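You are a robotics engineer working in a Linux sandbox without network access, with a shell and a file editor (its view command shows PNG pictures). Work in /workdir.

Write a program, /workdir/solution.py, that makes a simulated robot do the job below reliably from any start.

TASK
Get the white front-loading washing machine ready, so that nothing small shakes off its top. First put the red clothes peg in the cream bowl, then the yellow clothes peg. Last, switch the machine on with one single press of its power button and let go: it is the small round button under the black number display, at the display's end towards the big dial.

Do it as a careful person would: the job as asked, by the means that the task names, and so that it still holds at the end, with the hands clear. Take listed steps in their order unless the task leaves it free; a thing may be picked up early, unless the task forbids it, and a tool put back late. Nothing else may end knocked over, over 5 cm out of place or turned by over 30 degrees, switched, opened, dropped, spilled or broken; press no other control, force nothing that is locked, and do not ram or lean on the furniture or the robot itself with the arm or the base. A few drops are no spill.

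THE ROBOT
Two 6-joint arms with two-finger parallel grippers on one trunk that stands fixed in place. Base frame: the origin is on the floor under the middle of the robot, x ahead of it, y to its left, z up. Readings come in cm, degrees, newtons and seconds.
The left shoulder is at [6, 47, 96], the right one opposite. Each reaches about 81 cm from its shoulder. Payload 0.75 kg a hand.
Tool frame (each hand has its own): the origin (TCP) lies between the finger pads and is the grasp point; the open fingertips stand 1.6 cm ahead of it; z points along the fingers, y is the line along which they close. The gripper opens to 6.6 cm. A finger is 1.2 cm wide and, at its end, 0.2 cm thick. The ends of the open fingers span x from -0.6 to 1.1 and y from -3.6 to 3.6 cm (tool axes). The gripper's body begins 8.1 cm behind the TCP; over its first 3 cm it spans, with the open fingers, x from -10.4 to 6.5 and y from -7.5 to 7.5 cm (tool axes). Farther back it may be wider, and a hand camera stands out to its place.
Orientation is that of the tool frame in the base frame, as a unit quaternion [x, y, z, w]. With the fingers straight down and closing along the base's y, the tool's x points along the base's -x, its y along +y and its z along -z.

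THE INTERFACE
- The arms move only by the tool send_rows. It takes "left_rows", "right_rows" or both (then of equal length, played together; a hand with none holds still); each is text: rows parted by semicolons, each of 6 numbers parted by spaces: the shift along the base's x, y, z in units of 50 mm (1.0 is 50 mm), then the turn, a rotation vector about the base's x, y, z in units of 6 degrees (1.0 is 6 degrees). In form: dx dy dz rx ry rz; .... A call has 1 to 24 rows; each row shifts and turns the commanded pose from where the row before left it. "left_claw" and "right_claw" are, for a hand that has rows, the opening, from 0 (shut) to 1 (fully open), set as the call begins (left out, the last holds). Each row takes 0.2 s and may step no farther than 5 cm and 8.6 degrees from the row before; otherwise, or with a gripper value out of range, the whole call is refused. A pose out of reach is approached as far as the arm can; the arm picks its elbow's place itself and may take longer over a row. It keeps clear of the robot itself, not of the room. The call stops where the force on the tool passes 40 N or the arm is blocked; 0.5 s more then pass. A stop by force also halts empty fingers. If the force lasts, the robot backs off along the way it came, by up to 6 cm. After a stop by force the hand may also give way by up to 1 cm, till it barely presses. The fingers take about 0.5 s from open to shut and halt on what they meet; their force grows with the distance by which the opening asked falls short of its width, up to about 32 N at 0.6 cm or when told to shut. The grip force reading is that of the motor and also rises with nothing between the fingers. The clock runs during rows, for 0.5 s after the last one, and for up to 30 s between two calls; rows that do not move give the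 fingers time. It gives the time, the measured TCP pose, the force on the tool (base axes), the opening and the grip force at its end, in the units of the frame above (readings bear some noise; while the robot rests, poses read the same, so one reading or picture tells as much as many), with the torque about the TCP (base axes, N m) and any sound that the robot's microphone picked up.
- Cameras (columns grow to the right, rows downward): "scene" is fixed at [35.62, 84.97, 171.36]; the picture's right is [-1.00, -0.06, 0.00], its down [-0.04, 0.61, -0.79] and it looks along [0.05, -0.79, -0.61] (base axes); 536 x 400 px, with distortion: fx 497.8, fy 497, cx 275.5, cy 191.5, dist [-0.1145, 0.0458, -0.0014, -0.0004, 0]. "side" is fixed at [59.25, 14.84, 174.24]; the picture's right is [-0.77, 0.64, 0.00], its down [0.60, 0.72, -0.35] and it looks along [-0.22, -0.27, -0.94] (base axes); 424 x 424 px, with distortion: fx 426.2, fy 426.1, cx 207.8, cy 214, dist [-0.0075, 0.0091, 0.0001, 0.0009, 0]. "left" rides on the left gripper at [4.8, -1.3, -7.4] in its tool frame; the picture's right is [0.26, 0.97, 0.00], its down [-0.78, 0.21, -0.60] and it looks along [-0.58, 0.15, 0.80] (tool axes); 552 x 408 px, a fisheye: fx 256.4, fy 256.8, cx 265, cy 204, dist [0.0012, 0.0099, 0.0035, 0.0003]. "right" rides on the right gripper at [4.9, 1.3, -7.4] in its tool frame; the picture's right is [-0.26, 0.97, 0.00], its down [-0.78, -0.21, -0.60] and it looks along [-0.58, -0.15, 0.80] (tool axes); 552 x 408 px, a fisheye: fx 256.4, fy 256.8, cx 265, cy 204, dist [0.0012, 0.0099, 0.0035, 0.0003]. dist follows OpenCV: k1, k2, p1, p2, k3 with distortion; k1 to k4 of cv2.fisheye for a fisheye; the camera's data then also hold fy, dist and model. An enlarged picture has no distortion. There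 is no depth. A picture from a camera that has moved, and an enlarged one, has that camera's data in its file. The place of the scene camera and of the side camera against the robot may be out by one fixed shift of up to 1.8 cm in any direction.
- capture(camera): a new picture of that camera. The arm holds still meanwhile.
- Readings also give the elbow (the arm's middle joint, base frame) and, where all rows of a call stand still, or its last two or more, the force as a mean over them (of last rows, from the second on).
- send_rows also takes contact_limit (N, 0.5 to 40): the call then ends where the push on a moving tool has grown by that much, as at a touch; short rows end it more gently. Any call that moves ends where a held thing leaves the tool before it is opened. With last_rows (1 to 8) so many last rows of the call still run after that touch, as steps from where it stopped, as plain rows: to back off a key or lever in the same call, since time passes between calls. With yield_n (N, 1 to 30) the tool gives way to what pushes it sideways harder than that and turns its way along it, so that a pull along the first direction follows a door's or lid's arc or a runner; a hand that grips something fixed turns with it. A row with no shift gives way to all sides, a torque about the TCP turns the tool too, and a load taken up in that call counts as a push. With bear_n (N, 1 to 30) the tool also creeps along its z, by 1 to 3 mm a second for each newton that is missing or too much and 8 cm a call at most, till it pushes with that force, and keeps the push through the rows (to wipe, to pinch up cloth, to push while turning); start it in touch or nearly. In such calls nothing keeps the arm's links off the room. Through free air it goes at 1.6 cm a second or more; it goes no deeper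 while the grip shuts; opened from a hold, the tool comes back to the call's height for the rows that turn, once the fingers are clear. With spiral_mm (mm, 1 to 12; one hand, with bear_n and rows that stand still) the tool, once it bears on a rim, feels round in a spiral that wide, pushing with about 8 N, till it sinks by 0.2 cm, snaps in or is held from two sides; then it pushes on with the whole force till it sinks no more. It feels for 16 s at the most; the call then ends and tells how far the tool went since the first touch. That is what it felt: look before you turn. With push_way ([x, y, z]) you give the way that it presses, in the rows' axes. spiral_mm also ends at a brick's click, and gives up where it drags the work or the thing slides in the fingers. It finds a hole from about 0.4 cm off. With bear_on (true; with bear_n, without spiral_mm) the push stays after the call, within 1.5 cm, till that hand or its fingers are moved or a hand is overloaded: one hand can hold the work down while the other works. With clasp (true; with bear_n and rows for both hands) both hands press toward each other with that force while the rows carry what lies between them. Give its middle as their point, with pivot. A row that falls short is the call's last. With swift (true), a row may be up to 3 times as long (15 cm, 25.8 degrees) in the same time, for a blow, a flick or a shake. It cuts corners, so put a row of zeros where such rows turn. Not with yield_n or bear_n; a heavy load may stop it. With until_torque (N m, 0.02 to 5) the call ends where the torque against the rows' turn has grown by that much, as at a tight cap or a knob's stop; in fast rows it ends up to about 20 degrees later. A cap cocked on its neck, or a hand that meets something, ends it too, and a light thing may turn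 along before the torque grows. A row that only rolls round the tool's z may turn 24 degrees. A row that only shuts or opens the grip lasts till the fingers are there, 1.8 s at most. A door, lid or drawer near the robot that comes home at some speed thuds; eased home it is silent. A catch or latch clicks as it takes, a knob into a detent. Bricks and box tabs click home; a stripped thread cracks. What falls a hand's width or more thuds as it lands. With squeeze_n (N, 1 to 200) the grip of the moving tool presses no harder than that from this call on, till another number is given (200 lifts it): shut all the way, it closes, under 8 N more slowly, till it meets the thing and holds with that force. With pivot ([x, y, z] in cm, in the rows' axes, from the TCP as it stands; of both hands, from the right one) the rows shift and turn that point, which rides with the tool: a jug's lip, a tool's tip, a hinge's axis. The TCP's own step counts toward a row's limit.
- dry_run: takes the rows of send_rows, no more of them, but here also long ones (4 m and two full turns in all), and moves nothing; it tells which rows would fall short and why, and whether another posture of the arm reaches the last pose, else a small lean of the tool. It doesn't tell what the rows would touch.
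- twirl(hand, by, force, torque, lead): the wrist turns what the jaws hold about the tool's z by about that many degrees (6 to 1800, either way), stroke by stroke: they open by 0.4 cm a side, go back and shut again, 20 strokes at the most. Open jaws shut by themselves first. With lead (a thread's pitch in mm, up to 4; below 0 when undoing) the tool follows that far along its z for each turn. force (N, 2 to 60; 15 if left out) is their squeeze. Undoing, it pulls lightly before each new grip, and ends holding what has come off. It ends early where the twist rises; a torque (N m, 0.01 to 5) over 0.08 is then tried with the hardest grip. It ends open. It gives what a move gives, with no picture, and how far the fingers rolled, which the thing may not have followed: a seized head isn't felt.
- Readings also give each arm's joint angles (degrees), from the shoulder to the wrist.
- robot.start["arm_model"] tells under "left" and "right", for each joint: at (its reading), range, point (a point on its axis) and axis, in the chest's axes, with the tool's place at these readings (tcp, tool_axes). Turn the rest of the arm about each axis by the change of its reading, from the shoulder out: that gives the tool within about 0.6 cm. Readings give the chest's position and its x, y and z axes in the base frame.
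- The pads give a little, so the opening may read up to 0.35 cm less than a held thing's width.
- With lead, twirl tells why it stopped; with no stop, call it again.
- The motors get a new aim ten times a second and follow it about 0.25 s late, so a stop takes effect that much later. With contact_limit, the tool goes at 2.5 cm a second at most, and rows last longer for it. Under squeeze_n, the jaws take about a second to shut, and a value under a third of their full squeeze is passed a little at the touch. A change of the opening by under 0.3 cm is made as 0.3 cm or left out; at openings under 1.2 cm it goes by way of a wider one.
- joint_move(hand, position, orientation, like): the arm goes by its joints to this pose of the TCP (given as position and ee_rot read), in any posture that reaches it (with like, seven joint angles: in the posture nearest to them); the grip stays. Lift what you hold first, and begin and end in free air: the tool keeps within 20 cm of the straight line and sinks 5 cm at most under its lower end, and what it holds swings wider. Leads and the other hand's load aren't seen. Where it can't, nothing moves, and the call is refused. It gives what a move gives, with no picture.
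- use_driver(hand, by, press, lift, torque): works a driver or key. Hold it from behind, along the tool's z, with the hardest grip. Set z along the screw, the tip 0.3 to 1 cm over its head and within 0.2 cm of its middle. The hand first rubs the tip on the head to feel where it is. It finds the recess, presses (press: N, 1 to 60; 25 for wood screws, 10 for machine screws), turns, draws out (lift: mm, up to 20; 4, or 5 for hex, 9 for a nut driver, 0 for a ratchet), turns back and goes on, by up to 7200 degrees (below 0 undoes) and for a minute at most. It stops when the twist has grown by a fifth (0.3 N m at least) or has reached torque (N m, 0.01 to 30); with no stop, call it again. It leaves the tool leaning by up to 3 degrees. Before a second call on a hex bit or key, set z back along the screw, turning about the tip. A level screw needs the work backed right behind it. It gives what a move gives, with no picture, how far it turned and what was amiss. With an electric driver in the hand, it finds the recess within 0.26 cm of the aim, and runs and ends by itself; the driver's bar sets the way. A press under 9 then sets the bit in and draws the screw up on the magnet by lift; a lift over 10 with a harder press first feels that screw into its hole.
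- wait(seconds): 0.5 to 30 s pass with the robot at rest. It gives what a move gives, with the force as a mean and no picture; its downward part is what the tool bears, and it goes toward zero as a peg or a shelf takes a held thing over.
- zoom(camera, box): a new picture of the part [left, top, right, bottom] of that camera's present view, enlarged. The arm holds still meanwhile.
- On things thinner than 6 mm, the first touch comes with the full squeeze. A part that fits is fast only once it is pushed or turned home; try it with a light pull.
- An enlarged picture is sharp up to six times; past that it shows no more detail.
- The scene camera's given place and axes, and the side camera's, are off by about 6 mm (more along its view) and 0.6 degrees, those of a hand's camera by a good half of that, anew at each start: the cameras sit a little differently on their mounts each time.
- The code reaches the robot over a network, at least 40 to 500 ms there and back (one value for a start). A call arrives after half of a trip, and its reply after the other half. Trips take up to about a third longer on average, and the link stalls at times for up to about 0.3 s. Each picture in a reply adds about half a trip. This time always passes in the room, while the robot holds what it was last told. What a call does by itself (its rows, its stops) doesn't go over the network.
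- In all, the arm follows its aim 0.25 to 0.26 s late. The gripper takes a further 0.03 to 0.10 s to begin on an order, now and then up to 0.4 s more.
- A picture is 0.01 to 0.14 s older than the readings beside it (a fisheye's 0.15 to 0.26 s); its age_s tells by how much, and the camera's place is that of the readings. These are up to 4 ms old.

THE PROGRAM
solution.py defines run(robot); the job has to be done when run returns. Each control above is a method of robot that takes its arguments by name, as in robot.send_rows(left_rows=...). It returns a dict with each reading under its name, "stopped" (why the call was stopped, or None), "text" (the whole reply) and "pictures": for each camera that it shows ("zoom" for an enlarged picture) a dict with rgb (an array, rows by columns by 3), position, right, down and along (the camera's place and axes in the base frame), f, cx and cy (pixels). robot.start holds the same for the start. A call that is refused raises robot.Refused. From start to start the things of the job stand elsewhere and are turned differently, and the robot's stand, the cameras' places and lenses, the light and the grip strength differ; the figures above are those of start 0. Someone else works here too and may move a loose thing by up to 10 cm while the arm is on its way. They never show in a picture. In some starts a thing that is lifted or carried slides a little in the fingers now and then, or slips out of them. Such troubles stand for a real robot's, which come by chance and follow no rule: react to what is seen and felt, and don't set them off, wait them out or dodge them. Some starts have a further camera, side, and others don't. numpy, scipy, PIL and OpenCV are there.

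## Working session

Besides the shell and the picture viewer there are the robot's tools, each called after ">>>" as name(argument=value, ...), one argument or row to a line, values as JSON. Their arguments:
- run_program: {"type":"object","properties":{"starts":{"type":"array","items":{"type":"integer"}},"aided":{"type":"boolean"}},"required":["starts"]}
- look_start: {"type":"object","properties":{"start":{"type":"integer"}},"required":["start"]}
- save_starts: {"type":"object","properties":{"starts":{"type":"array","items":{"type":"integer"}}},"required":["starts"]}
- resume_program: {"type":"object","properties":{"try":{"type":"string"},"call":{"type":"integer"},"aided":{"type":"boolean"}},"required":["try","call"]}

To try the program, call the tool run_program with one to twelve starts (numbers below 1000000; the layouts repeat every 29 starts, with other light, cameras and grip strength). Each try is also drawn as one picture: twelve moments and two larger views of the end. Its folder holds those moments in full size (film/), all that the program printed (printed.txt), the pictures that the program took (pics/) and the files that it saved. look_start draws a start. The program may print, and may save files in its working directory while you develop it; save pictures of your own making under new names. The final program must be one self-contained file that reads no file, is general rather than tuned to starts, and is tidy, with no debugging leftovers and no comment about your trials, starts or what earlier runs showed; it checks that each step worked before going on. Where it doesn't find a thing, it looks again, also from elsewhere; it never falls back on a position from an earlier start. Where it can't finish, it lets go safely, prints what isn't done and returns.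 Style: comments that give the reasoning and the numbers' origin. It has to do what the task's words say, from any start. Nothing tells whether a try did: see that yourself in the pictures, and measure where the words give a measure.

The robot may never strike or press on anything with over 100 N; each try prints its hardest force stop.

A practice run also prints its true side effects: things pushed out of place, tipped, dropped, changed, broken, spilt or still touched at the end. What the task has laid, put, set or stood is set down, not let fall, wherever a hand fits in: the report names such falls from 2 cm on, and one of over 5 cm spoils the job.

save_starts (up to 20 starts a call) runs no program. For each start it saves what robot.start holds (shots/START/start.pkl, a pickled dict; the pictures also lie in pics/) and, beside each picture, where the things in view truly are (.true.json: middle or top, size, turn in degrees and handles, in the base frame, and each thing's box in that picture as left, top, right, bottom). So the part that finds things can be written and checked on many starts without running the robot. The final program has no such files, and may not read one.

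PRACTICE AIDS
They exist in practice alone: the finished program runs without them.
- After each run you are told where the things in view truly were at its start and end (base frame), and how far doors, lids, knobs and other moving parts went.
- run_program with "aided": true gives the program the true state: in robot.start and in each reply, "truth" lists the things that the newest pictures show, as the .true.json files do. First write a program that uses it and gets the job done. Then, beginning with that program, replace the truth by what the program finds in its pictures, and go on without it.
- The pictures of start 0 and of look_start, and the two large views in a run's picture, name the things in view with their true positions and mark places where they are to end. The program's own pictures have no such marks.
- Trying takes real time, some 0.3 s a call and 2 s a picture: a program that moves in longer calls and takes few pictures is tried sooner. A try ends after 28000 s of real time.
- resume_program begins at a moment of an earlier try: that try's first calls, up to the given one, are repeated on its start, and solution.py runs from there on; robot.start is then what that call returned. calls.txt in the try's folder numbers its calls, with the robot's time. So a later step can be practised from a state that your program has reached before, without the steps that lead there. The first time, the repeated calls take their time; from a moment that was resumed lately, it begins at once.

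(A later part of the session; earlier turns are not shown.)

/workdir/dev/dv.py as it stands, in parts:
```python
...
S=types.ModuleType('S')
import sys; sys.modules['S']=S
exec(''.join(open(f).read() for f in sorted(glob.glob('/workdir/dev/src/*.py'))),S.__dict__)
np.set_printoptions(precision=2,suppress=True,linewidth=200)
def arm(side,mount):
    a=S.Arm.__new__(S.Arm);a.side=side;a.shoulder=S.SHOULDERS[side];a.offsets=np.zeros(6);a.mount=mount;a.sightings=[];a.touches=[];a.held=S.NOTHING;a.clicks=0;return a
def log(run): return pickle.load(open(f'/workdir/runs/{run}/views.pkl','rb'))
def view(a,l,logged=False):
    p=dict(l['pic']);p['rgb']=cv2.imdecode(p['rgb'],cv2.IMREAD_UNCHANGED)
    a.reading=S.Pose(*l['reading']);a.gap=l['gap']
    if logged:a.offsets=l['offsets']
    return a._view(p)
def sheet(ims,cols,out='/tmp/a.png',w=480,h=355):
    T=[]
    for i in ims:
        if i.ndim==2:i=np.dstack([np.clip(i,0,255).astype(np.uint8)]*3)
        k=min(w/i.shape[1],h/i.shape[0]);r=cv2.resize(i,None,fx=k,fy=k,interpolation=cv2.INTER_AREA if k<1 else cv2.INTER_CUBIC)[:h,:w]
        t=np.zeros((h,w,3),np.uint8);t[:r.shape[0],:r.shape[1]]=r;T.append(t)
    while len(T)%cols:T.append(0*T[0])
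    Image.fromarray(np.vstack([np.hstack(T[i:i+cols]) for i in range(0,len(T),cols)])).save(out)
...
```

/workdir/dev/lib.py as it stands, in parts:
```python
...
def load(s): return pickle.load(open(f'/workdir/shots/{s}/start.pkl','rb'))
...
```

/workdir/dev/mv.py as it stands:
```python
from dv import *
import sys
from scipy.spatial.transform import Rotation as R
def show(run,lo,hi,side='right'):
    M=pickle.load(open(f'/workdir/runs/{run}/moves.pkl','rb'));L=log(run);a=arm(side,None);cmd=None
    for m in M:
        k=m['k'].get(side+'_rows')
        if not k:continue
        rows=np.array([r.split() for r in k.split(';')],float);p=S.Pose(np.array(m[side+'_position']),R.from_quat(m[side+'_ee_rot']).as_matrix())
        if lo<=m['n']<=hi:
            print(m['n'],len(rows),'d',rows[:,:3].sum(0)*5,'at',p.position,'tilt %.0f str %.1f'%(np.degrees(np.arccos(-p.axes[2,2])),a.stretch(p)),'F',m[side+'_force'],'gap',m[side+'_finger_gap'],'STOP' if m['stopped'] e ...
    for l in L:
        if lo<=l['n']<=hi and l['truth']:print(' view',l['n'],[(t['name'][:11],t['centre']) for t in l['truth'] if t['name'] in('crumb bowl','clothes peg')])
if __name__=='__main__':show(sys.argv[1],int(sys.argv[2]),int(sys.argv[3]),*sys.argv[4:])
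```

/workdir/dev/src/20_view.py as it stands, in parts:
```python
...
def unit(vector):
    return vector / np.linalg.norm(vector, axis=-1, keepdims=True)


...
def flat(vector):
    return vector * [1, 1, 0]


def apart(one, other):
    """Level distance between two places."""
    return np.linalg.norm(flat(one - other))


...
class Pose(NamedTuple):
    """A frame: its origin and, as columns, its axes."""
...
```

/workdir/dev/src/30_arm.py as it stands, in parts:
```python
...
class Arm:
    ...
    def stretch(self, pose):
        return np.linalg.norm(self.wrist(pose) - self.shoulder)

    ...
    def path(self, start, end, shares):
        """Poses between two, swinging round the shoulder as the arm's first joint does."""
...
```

```bash
cd /workdir; cat runs/017_start22/printed.txt | grep -v "down\|follow" | head -60; ls runs/017_start22 runs/017_start22/film; wc -l runs/017_start22/calls.txt; cd dev; python3 mv.py 017_start22 75 135 | cut -c1-230
```

```text
bowl [ 70.89 -10.6 ] [69.39 -9.15] 0.82
grasp red [ 52.44 -16.95] 41 (0.5, 0, 20, 0, 3.8)
grasp red [ 52.42 -16.92] 41 (0.5, 0, 20, 0, 3.8)
   shut 1.09 24.2 [ 0.27 -0.37 -0.04]
   hold 1.09
bowl [69.39 -9.15] [69.49 -9.05] 0.7
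   hold 1.09
release [1.03 0.62 4.3 ] low 1.8 tilt 56 58.7
   at [-0.17 -0.06 -0.12]
   hold 1.09
in bowl red 4.7 [-0.19 -0.16 -0.13 -0.07  0.61  0.64]
grasp yellow [58.79  3.08] -26 (0.5, 50, 50, 0, 5.3)
grasp yellow [58.71  2.97] -26 (0.5, 50, 50, 0, 5.3)
   shut 1.17 23.8 [0.02 0.1  0.01]
   hold 1.15
bowl [69.49 -9.05] [69.34 -9.05] 0.54
   hold 1.14
release [0.69 0.41 4.34] low 3.6 tilt 54 58.9
   at [-0.11 -0.03 -0.32]
   hold 1.14
in bowl yellow 4.0 [0.11 0.27 0.31 0.32 0.51 0.53]
panel [39.93 -2.35 75.83] [ -2.26  -2.37 -44.27] [0.   0.   0.   0.41 0.18 0.3 ]
panel [39.45 -2.27 75.81] [ -2.26  -1.85 -45.08] [-0.   -0.3  -0.01 -0.57 -0.05  2.01]
panel [39.41 -2.16 75.83] [ -1.5   -0.97 -47.11] [ 0.   -0.29 -0.21 -0.27  0.4   3.14]
panel [39.34 -1.99 75.96] [ -1.21  -1.44 -46.35] [-0.   -0.19 -0.27 -0.47  0.33  3.12]
shift [-0.27  0.15  0.24]
  CALL 101 None click
   pressed 1 0.02 [-0.65 -0.11 -0.31] [-17.73   4.88   8.  ]
lit 0.47
Both pegs are in the bowl, and the machine is on.
calls 106 views 35
runs/017_start22:
calls.txt
film
film.png
moves.pkl
pics
printed.txt
solution.py
views.pkl

runs/017_start22/film:
00_0s.png
01_14s.png
02_29s.png
03_41s.png
04_52s.png
05_73s.png
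06_86s.png
07_105s.png
08_120s.png
09_135s.png
10_159s.png
11_168s.png
106 runs/017_start22/calls.txt
75 5 d [-4.26 -2.56 -0.16] at [ 65.16 -11.6   94.52] tilt 41 str 57.5 F [27.4, 16.7, 0.1] gap 6.59  
77 4 d [ 0.05  0.02 -2.19] at [ 64.87 -11.62  94.34] tilt 40 str 57.4 F [-9.0, -4.7, -1.9] gap 6.59  
78 19 d [-26.2  -20.05   1.99] at [ 39.05 -31.74  97.14] tilt 40 str 28.6 F [13.4, 3.7, -0.4] gap 6.59  
 view 76 [('clothes peg', [69.8, -9.4, 85.6]), ('crumb bowl', [69.6, -9.1, 88.2]), ('clothes peg', [69.1, -8.5, 86.6])]
 view 80 [('clothes peg', [65.6, -13.7, 85.6]), ('crumb bowl', [65.4, -13.4, 88.2]), ('clothes peg', [65.0, -12.7, 86.6])]
 view 82 [('clothes peg', [65.6, -13.7, 85.6]), ('crumb bowl', [65.4, -13.4, 88.2]), ('clothes peg', [65.0, -12.7, 86.6])]
 view 84 [('clothes peg', [65.6, -13.7, 85.6]), ('crumb bowl', [65.4, -13.4, 88.2]), ('clothes peg', [65.0, -12.7, 86.6])]
 view 86 [('clothes peg', [65.6, -13.7, 85.6]), ('crumb bowl', [65.4, -13.4, 88.2]), ('clothes peg', [65.0, -12.7, 86.6])]
 view 89 [('clothes peg', [65.6, -13.7, 85.6]), ('crumb bowl', [65.4, -13.4, 88.2]), ('clothes peg', [65.0, -12.7, 86.6])]
 view 90 [('clothes peg', [65.6, -13.7, 85.6]), ('crumb bowl', [65.4, -13.4, 88.2]), ('clothes peg', [65.0, -12.7, 86.6])]
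 view 104 [('clothes peg', [65.6, -13.7, 85.6]), ('crumb bowl', [65.4, -13.4, 88.2]), ('clothes peg', [65.0, -12.7, 86.6])]
 view 105 [('clothes peg', [65.6, -13.7, 85.6]), ('crumb bowl', [65.4, -13.4, 88.2]), ('clothes peg', [65.0, -12.7, 86.6])]
```

```bash
cd /workdir; cat runs/017_start7/printed.txt | grep -v "down" | head -40; cd dev; python3 mv.py 017_start7 20 52 | cut -c1-200
```

```text
bowl [ 67.14 -24.6 ] [ 67.44 -24.05] 0.73
grasp red [ 53.11 -29.42] -59 (0.5, 0, 30, 0, 3.8)
   follow [ 1.85 -4.35] 0.07 0.14 False
grasp red [ 52.87 -29.78] -58 (0.5, 0, 30, 0, 3.8)
   follow [-4.05  3.9 ] 0.1 0.07 False
   shut 1.09 31.7 [-0.06 -0.09 -0.1 ]
   hold 1.09
bowl [ 67.44 -24.05] [ 65.84 -19.8 ] 0.3
bowl [ 63.69 -20.45] [ 63.54 -19.8 ] 0.63
   hold 1.09
release [-0.36 -0.17  1.66] low 0.9 tilt 26 56.0
   follow [ 0.   -0.25] 0.4 0.4 False
   at [0.02 0.03 0.27]
   hold 1.09
   follow [-0.15 -0.15] 0.56 0.56 False
in bowl red 6.3 [-0.18 -0.09 -0.05  0.13  0.59  0.64]
Trying again, since the yellow peg can't be reached.
   follow [0.25 0.  ] 0.52 0.52 False
in bowl yellow 0.0 [0.08 0.28 0.3  0.31 0.32 0.33]
   follow [-0.15 -0.1 ] 0.59 0.59 False
in bowl yellow 0.0 [0.   0.26 0.28 0.3  0.31 0.31]
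   follow [0.4 0. ] 0.72 0.72 False
Trying again, since the yellow peg can't be reached.
   follow [1.85 0.55] 0.49 0.49 False
in bowl yellow 0.0 [0.   0.29 0.31 0.31 0.32 0.32]
   follow [ 0.   -0.15] 0.63 0.63 False
in bowl yellow 0.0 [0.   0.26 0.28 0.3  0.31 0.31]
   follow [ 0.25 -0.15] 0.74 0.74 False
Trying again, since the yellow peg can't be reached.
   follow [1.6  0.55] 0.49 0.49 False
in bowl yellow 0.0 [0.   0.28 0.3  0.31 0.31 0.32]
   follow [ 0.  -0.1] 0.59 0.59 False
in bowl yellow 0.0 [0.   0.26 0.28 0.3  0.31 0.31]
   follow [ 0.1  -0.15] 0.76 0.76 False
Trying again, since the yellow peg can't be reached.
   follow [1.75 0.1 ] 0.46 0.46 False
in bowl yellow 0.0 [0.   0.28 0.3  0.31 0.31 0.32]
   follow [-0.15 -0.1 ] 0.58 0.58 False
in bowl yellow 0.0 [0.   0.27 0.29 0.3  0.31 0.31]
   follow [ 0.25 -0.15] 0.72 0.72 False
22 8 d [11.13  2.92 -1.58] at [ 60.04 -26.32  97.29] tilt 42 str 47.4 F [-16.0, -4.8, -1.0] gap 6.6  
24 22 d [-9.79  0.21 -3.04] at [ 50.45 -26.44  94.43] tilt 27 str 51.6 F [-13.8, -10.9, -2.3] gap 6.6  
27 9 d [ 0.7  -1.84 -4.02] at [ 51.27 -27.95  90.86] tilt 26 str 50.5 F [2.1, 2.2, 5.0] gap 3.8  
30 8 d [ 0.94 -1.53 -2.74] at [ 52.2  -29.48  88.1 ] tilt 26 str 49.7 F [2.1, 1.9, 6.1] gap 3.8  
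31 9 d [ 0.2   0.06 -0.4 ] at [ 52.29 -29.48  87.7 ] tilt 26 str 49.7 F [1.7, 1.7, 5.2] gap 3.8  
32 2 d [ 0.   0.  -0.3] at [ 52.32 -29.49  87.27] tilt 27 str 49.7 F [1.0, 1.0, 4.8] gap 3.8  
33 2 d [ 0.   0.  -0.3] at [ 52.31 -29.52  87.01] tilt 26 str 49.6 F [1.2, 1.5, 5.1] gap 3.8  
34 2 d [ 0.   0.  -0.3] at [ 52.31 -29.52  86.65] tilt 27 str 49.6 F [-1.0, 0.1, 4.8] gap 3.8  
35 2 d [ 0.   0.  -0.3] at [ 52.32 -29.52  86.4 ] tilt 27 str 49.5 F [1.7, 1.9, 5.1] gap 3.8  
36 2 d [ 0.   0.  -0.3] at [ 52.33 -29.55  86.32] tilt 27 str 49.5 F [2.6, 1.7, 7.8] gap 3.77  
37 2 d [ 0.   0.  -0.3] at [ 52.35 -29.54  86.31] tilt 27 str 49.5 F [0.7, 2.8, 12.2] gap 3.74  
38 2 d [0.   0.   0.42] at [ 52.34 -29.54  86.31] tilt 27 str 49.5 F [5.7, 4.7, 9.5] gap 3.74  
39 5 d [0. 0. 0.] at [ 52.32 -29.53  86.31] tilt 27 str 49.4 F [7.1, 5.0, 8.5] gap 1.09  
40 8 d [-0.26 -0.05  6.66] at [ 51.72 -29.9   90.56] tilt 27 str 50.3 F [0.4, -0.6, -8.4] gap 1.09  
41 22 d [8.62 3.76 5.98] at [ 60.57 -25.73  97.35] tilt 41 str 48.4 F [-6.8, -1.6, -2.6] gap 1.09  
43 8 d [-11.37  -3.46   0.5 ] at [ 49.55 -29.3   98.02] tilt 48 str 35.7 F [14.9, 5.1, -2.3] gap 1.09  
46 7 d [ 7.79  6.55 -0.5 ] at [ 56.89 -23.04  98.47] tilt 42 str 46.3 F [-14.3, -6.4, -2.5] gap 1.09  
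48 6 d [ 5.48  3.88 -2.55] at [ 62.66 -19.16  95.47] tilt 26 str 57.2 F [-24.7, -11.8, -5.1] gap 1.09  
50 10 d [ 0.19 -0.05 -5.91] at [ 62.95 -19.07  90.02] tilt 26 str 56.0 F [-1.2, -1.1, 4.2] gap 1.09  
51 10 d [0.13 0.32 0.1 ] at [ 62.83 -18.76  90.15] tilt 26 str 56.1 F [4.2, 1.9, 5.6] gap 1.09  
52 10 d [ 0.24  0.01 -0.03] at [ 63.04 -18.66  90.05] tilt 26 str 56.3 F [-9.0, -4.2, 2.4] gap 1.09  
 view 20 [('clothes peg', [52.3, -28.8, 85.5]), ('crumb bowl', [66.7, -22.7, 88.2]), ('clothes peg', [56.4, -15.9, 85.5])]
 view 23 [('clothes peg', [52.3, -28.8, 85.5]), ('crumb bowl', [66.7, -22.7, 88.2]), ('clothes peg', [56.4, -15.9, 85.5])]
 view 25 [('clothes peg', [52.3, -28.8, 85.5]), ('crumb bowl', [63.1, -18.6, 88.2]), ('clothes peg', [56.4, -15.9, 85.5])]
 view 26 [('clothes peg', [52.3, -28.8, 85.5]), ('crumb bowl', [63.1, -18.6, 88.2]), ('clothes peg', [56.4, -15.9, 85.5])]
 view 28 [('clothes peg', [52.3, -28.8, 85.5]), ('crumb bowl', [63.1, -18.6, 88.2]), ('clothes peg', [56.4, -15.9, 85.5])]
 view 29 [('clothes peg', [52.3, -28.8, 85.5]), ('crumb bowl', [63.1, -18.6, 88.2]), ('clothes peg', [56.4, -15.9, 85.5])]
 view 42 [('clothes peg', [60.2, -25.5, 95.7]), ('crumb bowl', [63.1, -18.6, 88.2]), ('clothes peg', [56.4, -15.9, 85.5])]
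 view 44 [('clothes peg', [49.2, -28.8, 96.5]), ('crumb bowl', [63.1, -18.6, 88.2]), ('clothes peg', [56.4, -15.9, 85.5])]
 view 47 [('clothes peg', [56.5, -22.9, 96.8]), ('crumb bowl', [63.1, -18.6, 88.2]), ('clothes peg', [56.4, -15.9, 85.5])]
 view 49 [('clothes peg', [62.3, -19.5, 94.0]), ('crumb bowl', [63.1, -18.6, 88.2]), ('clothes peg', [56.4, -15.9, 85.5])]
```

```bash
cd /workdir; cat runs/017_start11/printed.txt | grep -v "down\|follow" | head -40; cat dev/kin.py; cat dev/layouts.py | head -30
```

```text
bowl [62.34 -4.75] [62.04 -5.05] 0.74
grasp red [ 54.78 -21.32] -59 (0.5, 0, 30, 0, 3.8)
grasp red [ 54.39 -21.59] -59 (0.5, 0, 30, 0, 3.8)
   shut 1.1 27.1 [-0.08 -0.05  0.06]
   hold 1.09
bowl [62.04 -5.05] [61.89 -5.2 ] 0.54
   hold 1.09
release [0.32 0.24 2.1 ] low 1.2 tilt 38 58.8
   at [ 0.02  0.04 -0.05]
   hold 1.09
in bowl red 6.2 [-0.15 -0.12 -0.06  0.13  0.63  0.67]
grasp yellow [50.5   3.41] -58 (0.5, 135, 30, -6, 5.1499999999999995)
grasp yellow [50.4   3.29] -58 (0.5, 135, 30, -6, 5.1499999999999995)
Trying again, since the yellow peg is no longer where it was.
in bowl yellow 0.0 [0.1  0.21 0.27 0.28 0.29 0.3 ]
in bowl yellow 0.0 [0.   0.24 0.28 0.29 0.29 0.3 ]
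grasp yellow [50.46  3.31] -59 (0.5, 135, 30, -6, 5.1499999999999995)
grasp yellow [50.38  3.3 ] -58 (0.5, 135, 30, -6, 5.1499999999999995)
Trying again, since the yellow peg is no longer where it was.
in bowl yellow 0.0 [0.09 0.22 0.27 0.28 0.29 0.3 ]
in bowl yellow 0.0 [0.   0.23 0.27 0.28 0.29 0.3 ]
grasp yellow [50.45  3.33] -59 (0.5, 135, 30, -6, 5.1499999999999995)
grasp yellow [50.39  3.33] -59 (0.5, 135, 30, -6, 5.1499999999999995)
Trying again, since the yellow peg is no longer where it was.
in bowl yellow 0.0 [0.09 0.21 0.27 0.29 0.3  0.3 ]
in bowl yellow 0.0 [0.   0.24 0.27 0.28 0.29 0.29]
Trying again, since the yellow peg can't be reached.
in bowl yellow 0.0 [0.01 0.23 0.28 0.29 0.29 0.3 ]
in bowl yellow 0.0 [0.   0.24 0.28 0.29 0.29 0.3 ]
grasp yellow [50.48  3.35] -59 (0.5, 135, 30, -6, 5.1499999999999995)
grasp yellow [50.35  3.3 ] -58 (0.5, 135, 30, -6, 5.1499999999999995)
Trying again, since the yellow peg is no longer where it was.
in bowl yellow 0.0 [0.1  0.21 0.27 0.28 0.3  0.3 ]
in bowl yellow 0.0 [0.   0.23 0.27 0.28 0.29 0.29]
Trying again, since the yellow peg can't be reached.
in bowl yellow 0.0 [0.01 0.23 0.27 0.29 0.29 0.3 ]
in bowl yellow 0.0 [0.   0.24 0.27 0.28 0.29 0.3 ]
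grasp yellow [50.45  3.3 ] -59 (0.5, 135, 30, -6, 5.1499999999999995)
grasp yellow [50.39  3.32] -58 (0.5, 135, 30, -6, 5.1499999999999995)
Trying again, since the yellow peg can't be reached.
"""kinematic rehearsal of the planning on the true layouts (no pictures)"""
from dv import *
import lib,sys,time
from layouts import layout
from scipy.spatial import cKDTree,ConvexHull,Delaunay
class KArm(S.Arm):
    def __init__(s):
        s.side='right';s.shoulder=S.SHOULDERS['right'];s.offsets=np.zeros(6);s.held=S.NOTHING;s.gap=6.6;s.reading=s.command=S.SURVEY[-1];s.rows=0;s.touches=[];s.sightings=[];s.maxs=0
    def _send(s,poses,gap=None,**o):
        if gap is not None:s.gap=gap
        for p in poses:
            assert np.linalg.norm(p.position-s.command.position)<5 and np.linalg.norm(S.turn_between(s.command.axes,p.axes))<8.6
            s.command=s.reading=p;s.rows+=1;s.maxs=max(s.maxs,s.stretch(p))
        return True
def carton(c):
    C=np.array([c+u*lib.U+v*lib.V+z*lib.Z for u in(-3,3) for v in(-8.5,8.5) for z in(0,8)]);out=[]
    G=np.stack(np.meshgrid(np.arange(20,110),np.arange(-50,50),[85]),-1).reshape(-1,3);G=G[S.on_machine(G)]
    for p in S.SURVEY:
        e=p.place(np.array([4.9,1.3,-7.4]));Q=e+(C-e)*((85-e[2])/(C[:,2]-e[2]))[:,None]
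        out.append(G[Delaunay(Q[:,:2]).find_simplex(G[:,:2])>=0])
    return np.unique(np.vstack(out),axis=0)
def make(s):
    B,P,box,bt=layout(s);Q=[]
    for p,d in P:
        if all(np.linalg.norm(p-q[0])>3 for q in Q):Q.append((p,d))
    Q.sort(key=lambda q:np.linalg.norm(q[0]-S.SHOULDERS['right']))
    names=['red','yellow'] if len(Q)==2 else ['red' if np.linalg.norm(Q[0][0]-S.SHOULDERS['right'])<59 else 'yellow']
    bt=np.array([39.2,-1,76]) if bt is None else bt
    c=np.array(box['centre'])*[1,1,0]+[0,0,85] if box else bt*[1,1,0]+[0,0,85]+5*lib.U+31*lib.V
    a=KArm();t=S.Worktop(a);t.bowl=B;t.pegs={n:S.Pose(p,S.turn([0,0,S.heading_of(d)])) for n,(p,d) in zip(names,Q)}
    K=carton(c);t.carton=cKDTree(K[:,:2]) if len(K) else None
    return a,t
if __name__=='__main__':
  for s in range(29):
    a,t=make(s);o=f'{s} R{np.linalg.norm((t.bowl-a.shoulder)[:2]):.0f}';t0=time.time()
    for c in list(t.pegs):
        try:
            st='bowl';t.travel(t.before_bowl(6,42),6.6)
            st='grasp';g=S.choose_grasp(t,c);peg=t.pegs[c];p=g.pose(peg);o+=f' | {c[0]} a{g.along}/{g.twist//90*0+round(g.twist/180)} sk{S.wrap(g.twist,180):.0f} t{g.tilt} l{g.lean} g{g.gap:.1f}'
            st='hover';t.travel(a.within_reach(S.hover(p,S.HIGH_HOVER)),6.6);a.move(p);a.gap=1.0
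            way=S.unit(np.cross(p.axes[:,1],S.UP));way*=np.sign(way@peg.axes[:,0])
            a.held=p.local(S.Pose(S.flat(p.place(S.PINCH))-g.along*way+85.5*S.UP,S.turn([0,0,S.heading_of(way)])).place(S.PEG));del t.pegs[c]
            a.move(p.shifted(4*S.UP));st='bowl2';t.travel(t.before_bowl(6,42))
            st='rel';r=S.choose_release(t);m=r.place(a.held.mean(0))-t.bowl;o+=f' s{a.stretch(p):.1f} -> FALL{r.place(a.held)[:,2].min()-85.45:.1f} s{a.stretch(r):.1f} h{m[2]:.1f} r{np.hypot(*m[:2]):.1f} t{np.degrees(np.arccos(-r.axes[2,2])):.0f}'
            st='above';ab=a.within_reach(t.over_rim(r,2.5),max(a.stretch(r),S.EASY_REACH));t.travel(ab);a.move(r);a.held=S.NOTHING;a.move(ab);t.in_bowl.append(c)
            st='check';t.travel(t.before_bowl(3.5,42),6.6)
        except S.Trouble as e:o+=f' !!{st}: {e}';a.held=S.NOTHING;a.move(S.SURVEY[-1])
    print(o,f'({time.time()-t0:.1f}s)')
from dv import *
import lib
from calib import truepegs
def layout(s):
    T=lib.truth(s)+lib.truth(s+29) if s<11 else lib.truth(s)
    T=list({(t['name'],tuple(t['centre'])):t for t in T}.values())
    B=np.array([t for t in T if 'bowl' in t['name']][0]['centre'])*[1,1,0]+[0,0,85]
    box=[t for t in T if 'powder' in t['name']]
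    return B,truepegs(T),box[0] if box else None,lib.button(s)
if __name__=='__main__':
  for s in range(29):
    B,P,box,bt=layout(s);sh=S.SHOULDERS['right']
    pol=lambda p:'R%.0f az%.0f'%(np.linalg.norm((p-sh)[:2]),S.azimuth_of(p))
    print(s,'bowl',pol(B),'|',*[pol(p)+' rel%.0f'%S.wrap(S.heading_of(d)-S.azimuth_of(p)) for p,d in P],'| box',box and (pol(np.array(box['centre'])),box['size'],box['yaw'],((np.array(box['centre'])-bt)@np.c_[lib.U,lib.V]).round(1)))
```

```bash
cd /workdir/dev; cat > /tmp/v.py <<'E'
import sys; sys.path.insert(0,'/workdir/dev')
from dv import *
L=log('017_start11');a=arm('right',L[0]['mount'])
for i,l in enumerate(L[:36]): print(i,l['n'],'Z' if l['pic'].get('model')!='fisheye' else '',l['gap'],end=' | ')
ims=[]
for i in range(20,29):
    l=L[i];v=view(a,l,True);im=v.rgb.copy();im[v.clear==0]=im[v.clear==0]//2+np.array([0,0,60],np.uint8);cv2.putText(im,str(i),(10,30),0,1,(255,0,255),2);ims.append(im)
sheet(ims,3)
E
python3 /tmp/v.py
```

```text
0 3  6.6 | 1 4 Z 6.6 | 2 6  6.6 | 3 7 Z 6.6 | 4 8 Z 6.6 | 5 10  6.6 | 6 11 Z 6.6 | 7 12 Z 6.6 | 8 14  6.6 | 9 15 Z 6.6 | 10 17  6.6 | 11 20  6.6 | 12 23  6.6 | 13 24 Z 6.6 | 14 26  3.81 | 15 27 Z 3.81 | 16 40  1.09 | 17 42  1.09 | 18 51  6.6 | 19 53  6.6 | 20 54 Z 6.6 | 21 56  5.1 | 22 59  6.6 | 23 61  6.6 | 24 63  6.6 | 25 65  6.6 | 26 67  6.6 | 27 68 Z 6.6 | 28 70  6.6 | 29 71 Z 6.6 | 30 73  5.1 | 31 74 Z 5.1 | 32 77  6.6 | 33 79  6.6 | 34 81  6.6 | 35 83  6.6 | 
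```

View /tmp/a.png

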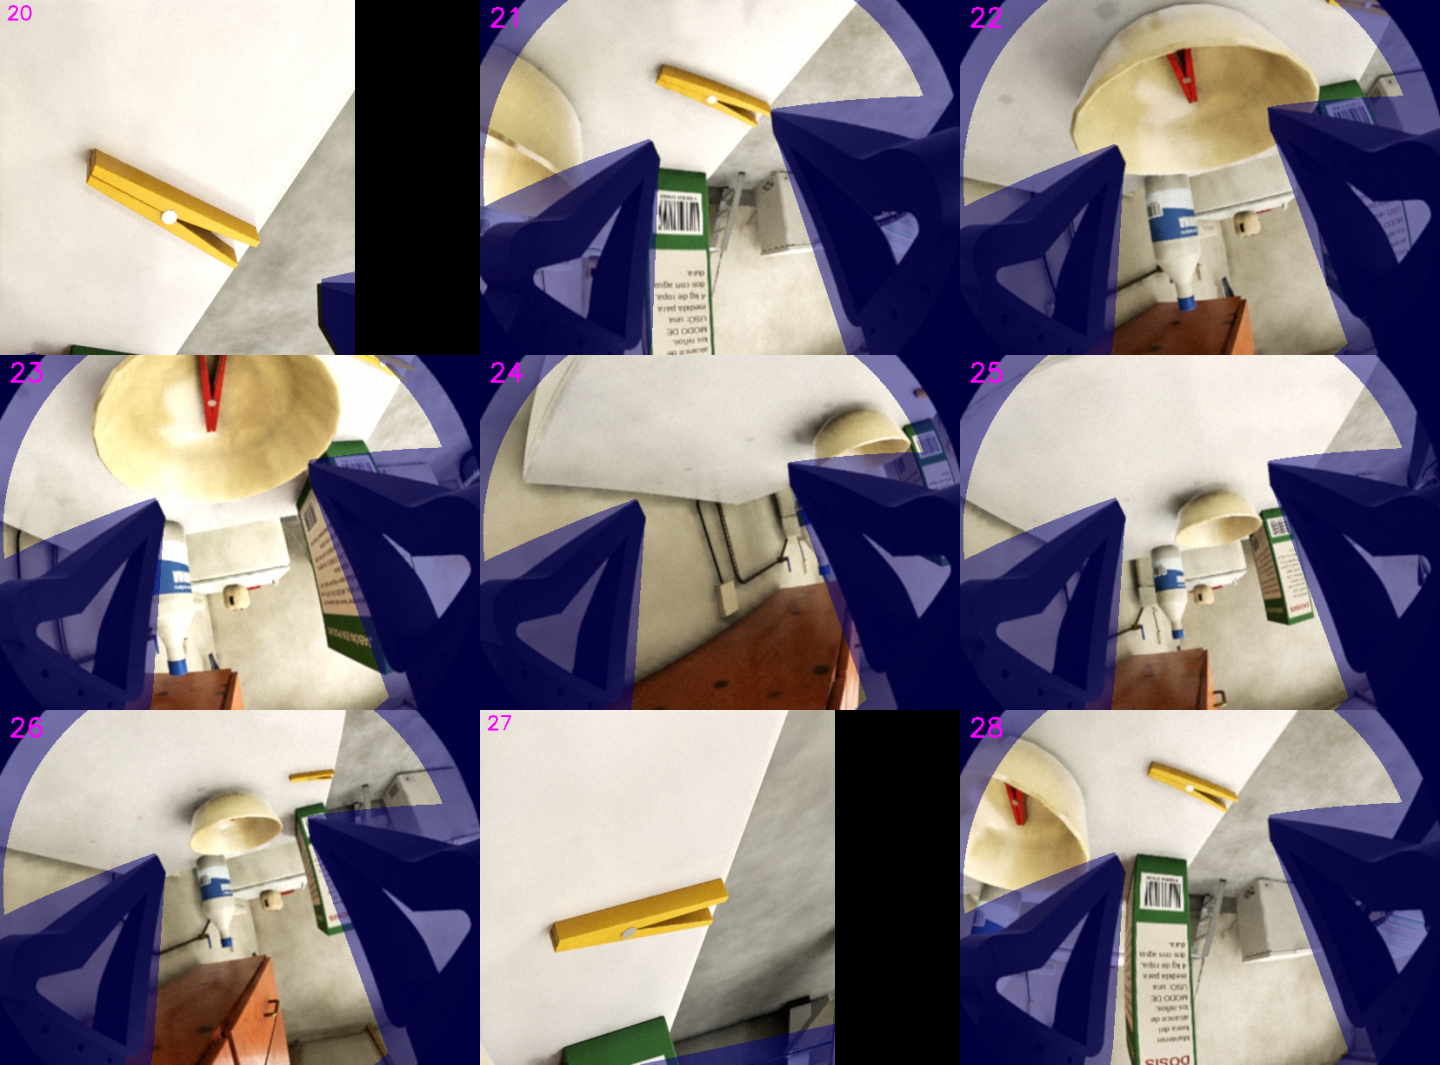

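```bash
cd /workdir/dev; cat > /tmp/sag.py <<'E'
import sys; sys.path.insert(0,'/workdir/dev')
from dv import *
import os
from scipy.spatial.transform import Rotation as R
D=[]
for run in sorted(os.listdir('/workdir/runs')):
    f=f'/workdir/runs/{run}/moves.pkl'
    if not os.path.exists(f) or not run.startswith('017'):continue
    M=pickle.load(open(f,'rb'));st=pickle.load(open(f'/workdir/shots/{run.split("start")[1]}/start.pkl','rb'))
    cmd=np.array(st['right_position']);a=arm('right',None)
    for m in M:
        k=m['k'].get('right_rows')
        if not k:continue
        rows=np.array([r.split() for r in k.split(';')],float);cmd=cmd+rows[:,:3].sum(0)*5
        p=S.Pose(np.array(m['right_position']),R.from_quat(m['right_ee_rot']).as_matrix())
        if m['stopped']:cmd=p.position.copy();continue
        u=S.unit(S.flat(p.position-a.shoulder));last=rows[-6:,:3].sum(0)*5
        D.append((S.apart(p.position,a.shoulder),a.stretch(p),last@u,last[2],(p.position-cmd)@u,(p.position-cmd)[2]))
D=np.array(D)
for lo in range(30,80,5):
    d=D[(D[:,0]>=lo)&(D[:,0]<lo+5)]
    if len(d):
        print(lo,len(d),'dz min/max',d[:,5].min().round(2),d[:,5].max().round(2),end=' | ')
        for name,sel in (('in',(d[:,2]<-1)&(abs(d[:,3])<-d[:,2]/2)),('out',(d[:,2]>1)&(abs(d[:,3])<d[:,2]/2)),('up',(d[:,3]>1)&(abs(d[:,2])<d[:,3])),('down',(d[:,3]<-1)&(abs(d[:,2])<-d[:,3]))):
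            if sel.any():print(name,d[sel,5].min().round(1),d[sel,5].max().round(1),'r',d[sel,4].mean().round(1),end='; ')
        print()
E
python3 /tmp/sag.py
```

```text
35 8 dz min/max -0.66 -0.11 | in -0.3 -0.1 r -0.1; down -0.7 -0.4 r 0.1; 
40 16 dz min/max -1.04 0.73 | in -0.8 0.3 r -0.4; up -1.0 -1.0 r -0.1; down 0.0 0.7 r -0.4; 
45 50 dz min/max -2.02 1.12 | in -1.1 -0.0 r -0.2; out -0.5 -0.3 r -0.1; up -2.0 -0.7 r -0.2; down 0.4 0.6 r -0.2; 
50 6 dz min/max -2.42 0.53 | in -1.6 0.0 r -0.3; up -2.4 -2.4 r -0.6; down 0.5 0.5 r -0.3; 
55 32 dz min/max -2.76 0.82 | in -2.3 -2.3 r -0.3; out -0.2 -0.1 r -0.6; up -2.8 -2.3 r -0.6; down -0.6 0.5 r -0.3; 
60 29 dz min/max -3.11 0.3 | in -2.7 -2.3 r -0.1; out -0.5 -0.1 r -0.5; up -3.1 -3.1 r -0.4; down -0.6 0.3 r -0.3; 
65 48 dz min/max -3.6 0.33 | in -3.0 -2.7 r -0.1; out -0.5 -0.2 r -0.4; up -3.6 -0.9 r -0.3; down -1.1 0.3 r -0.3; 
70 36 dz min/max -4.02 0.28 | out -0.8 -0.7 r -0.4; up -4.0 -3.5 r -0.4; down -0.4 0.3 r -0.3; 
75 2 dz min/max -0.41 -0.38 | down -0.4 -0.4 r -0.4; 
```

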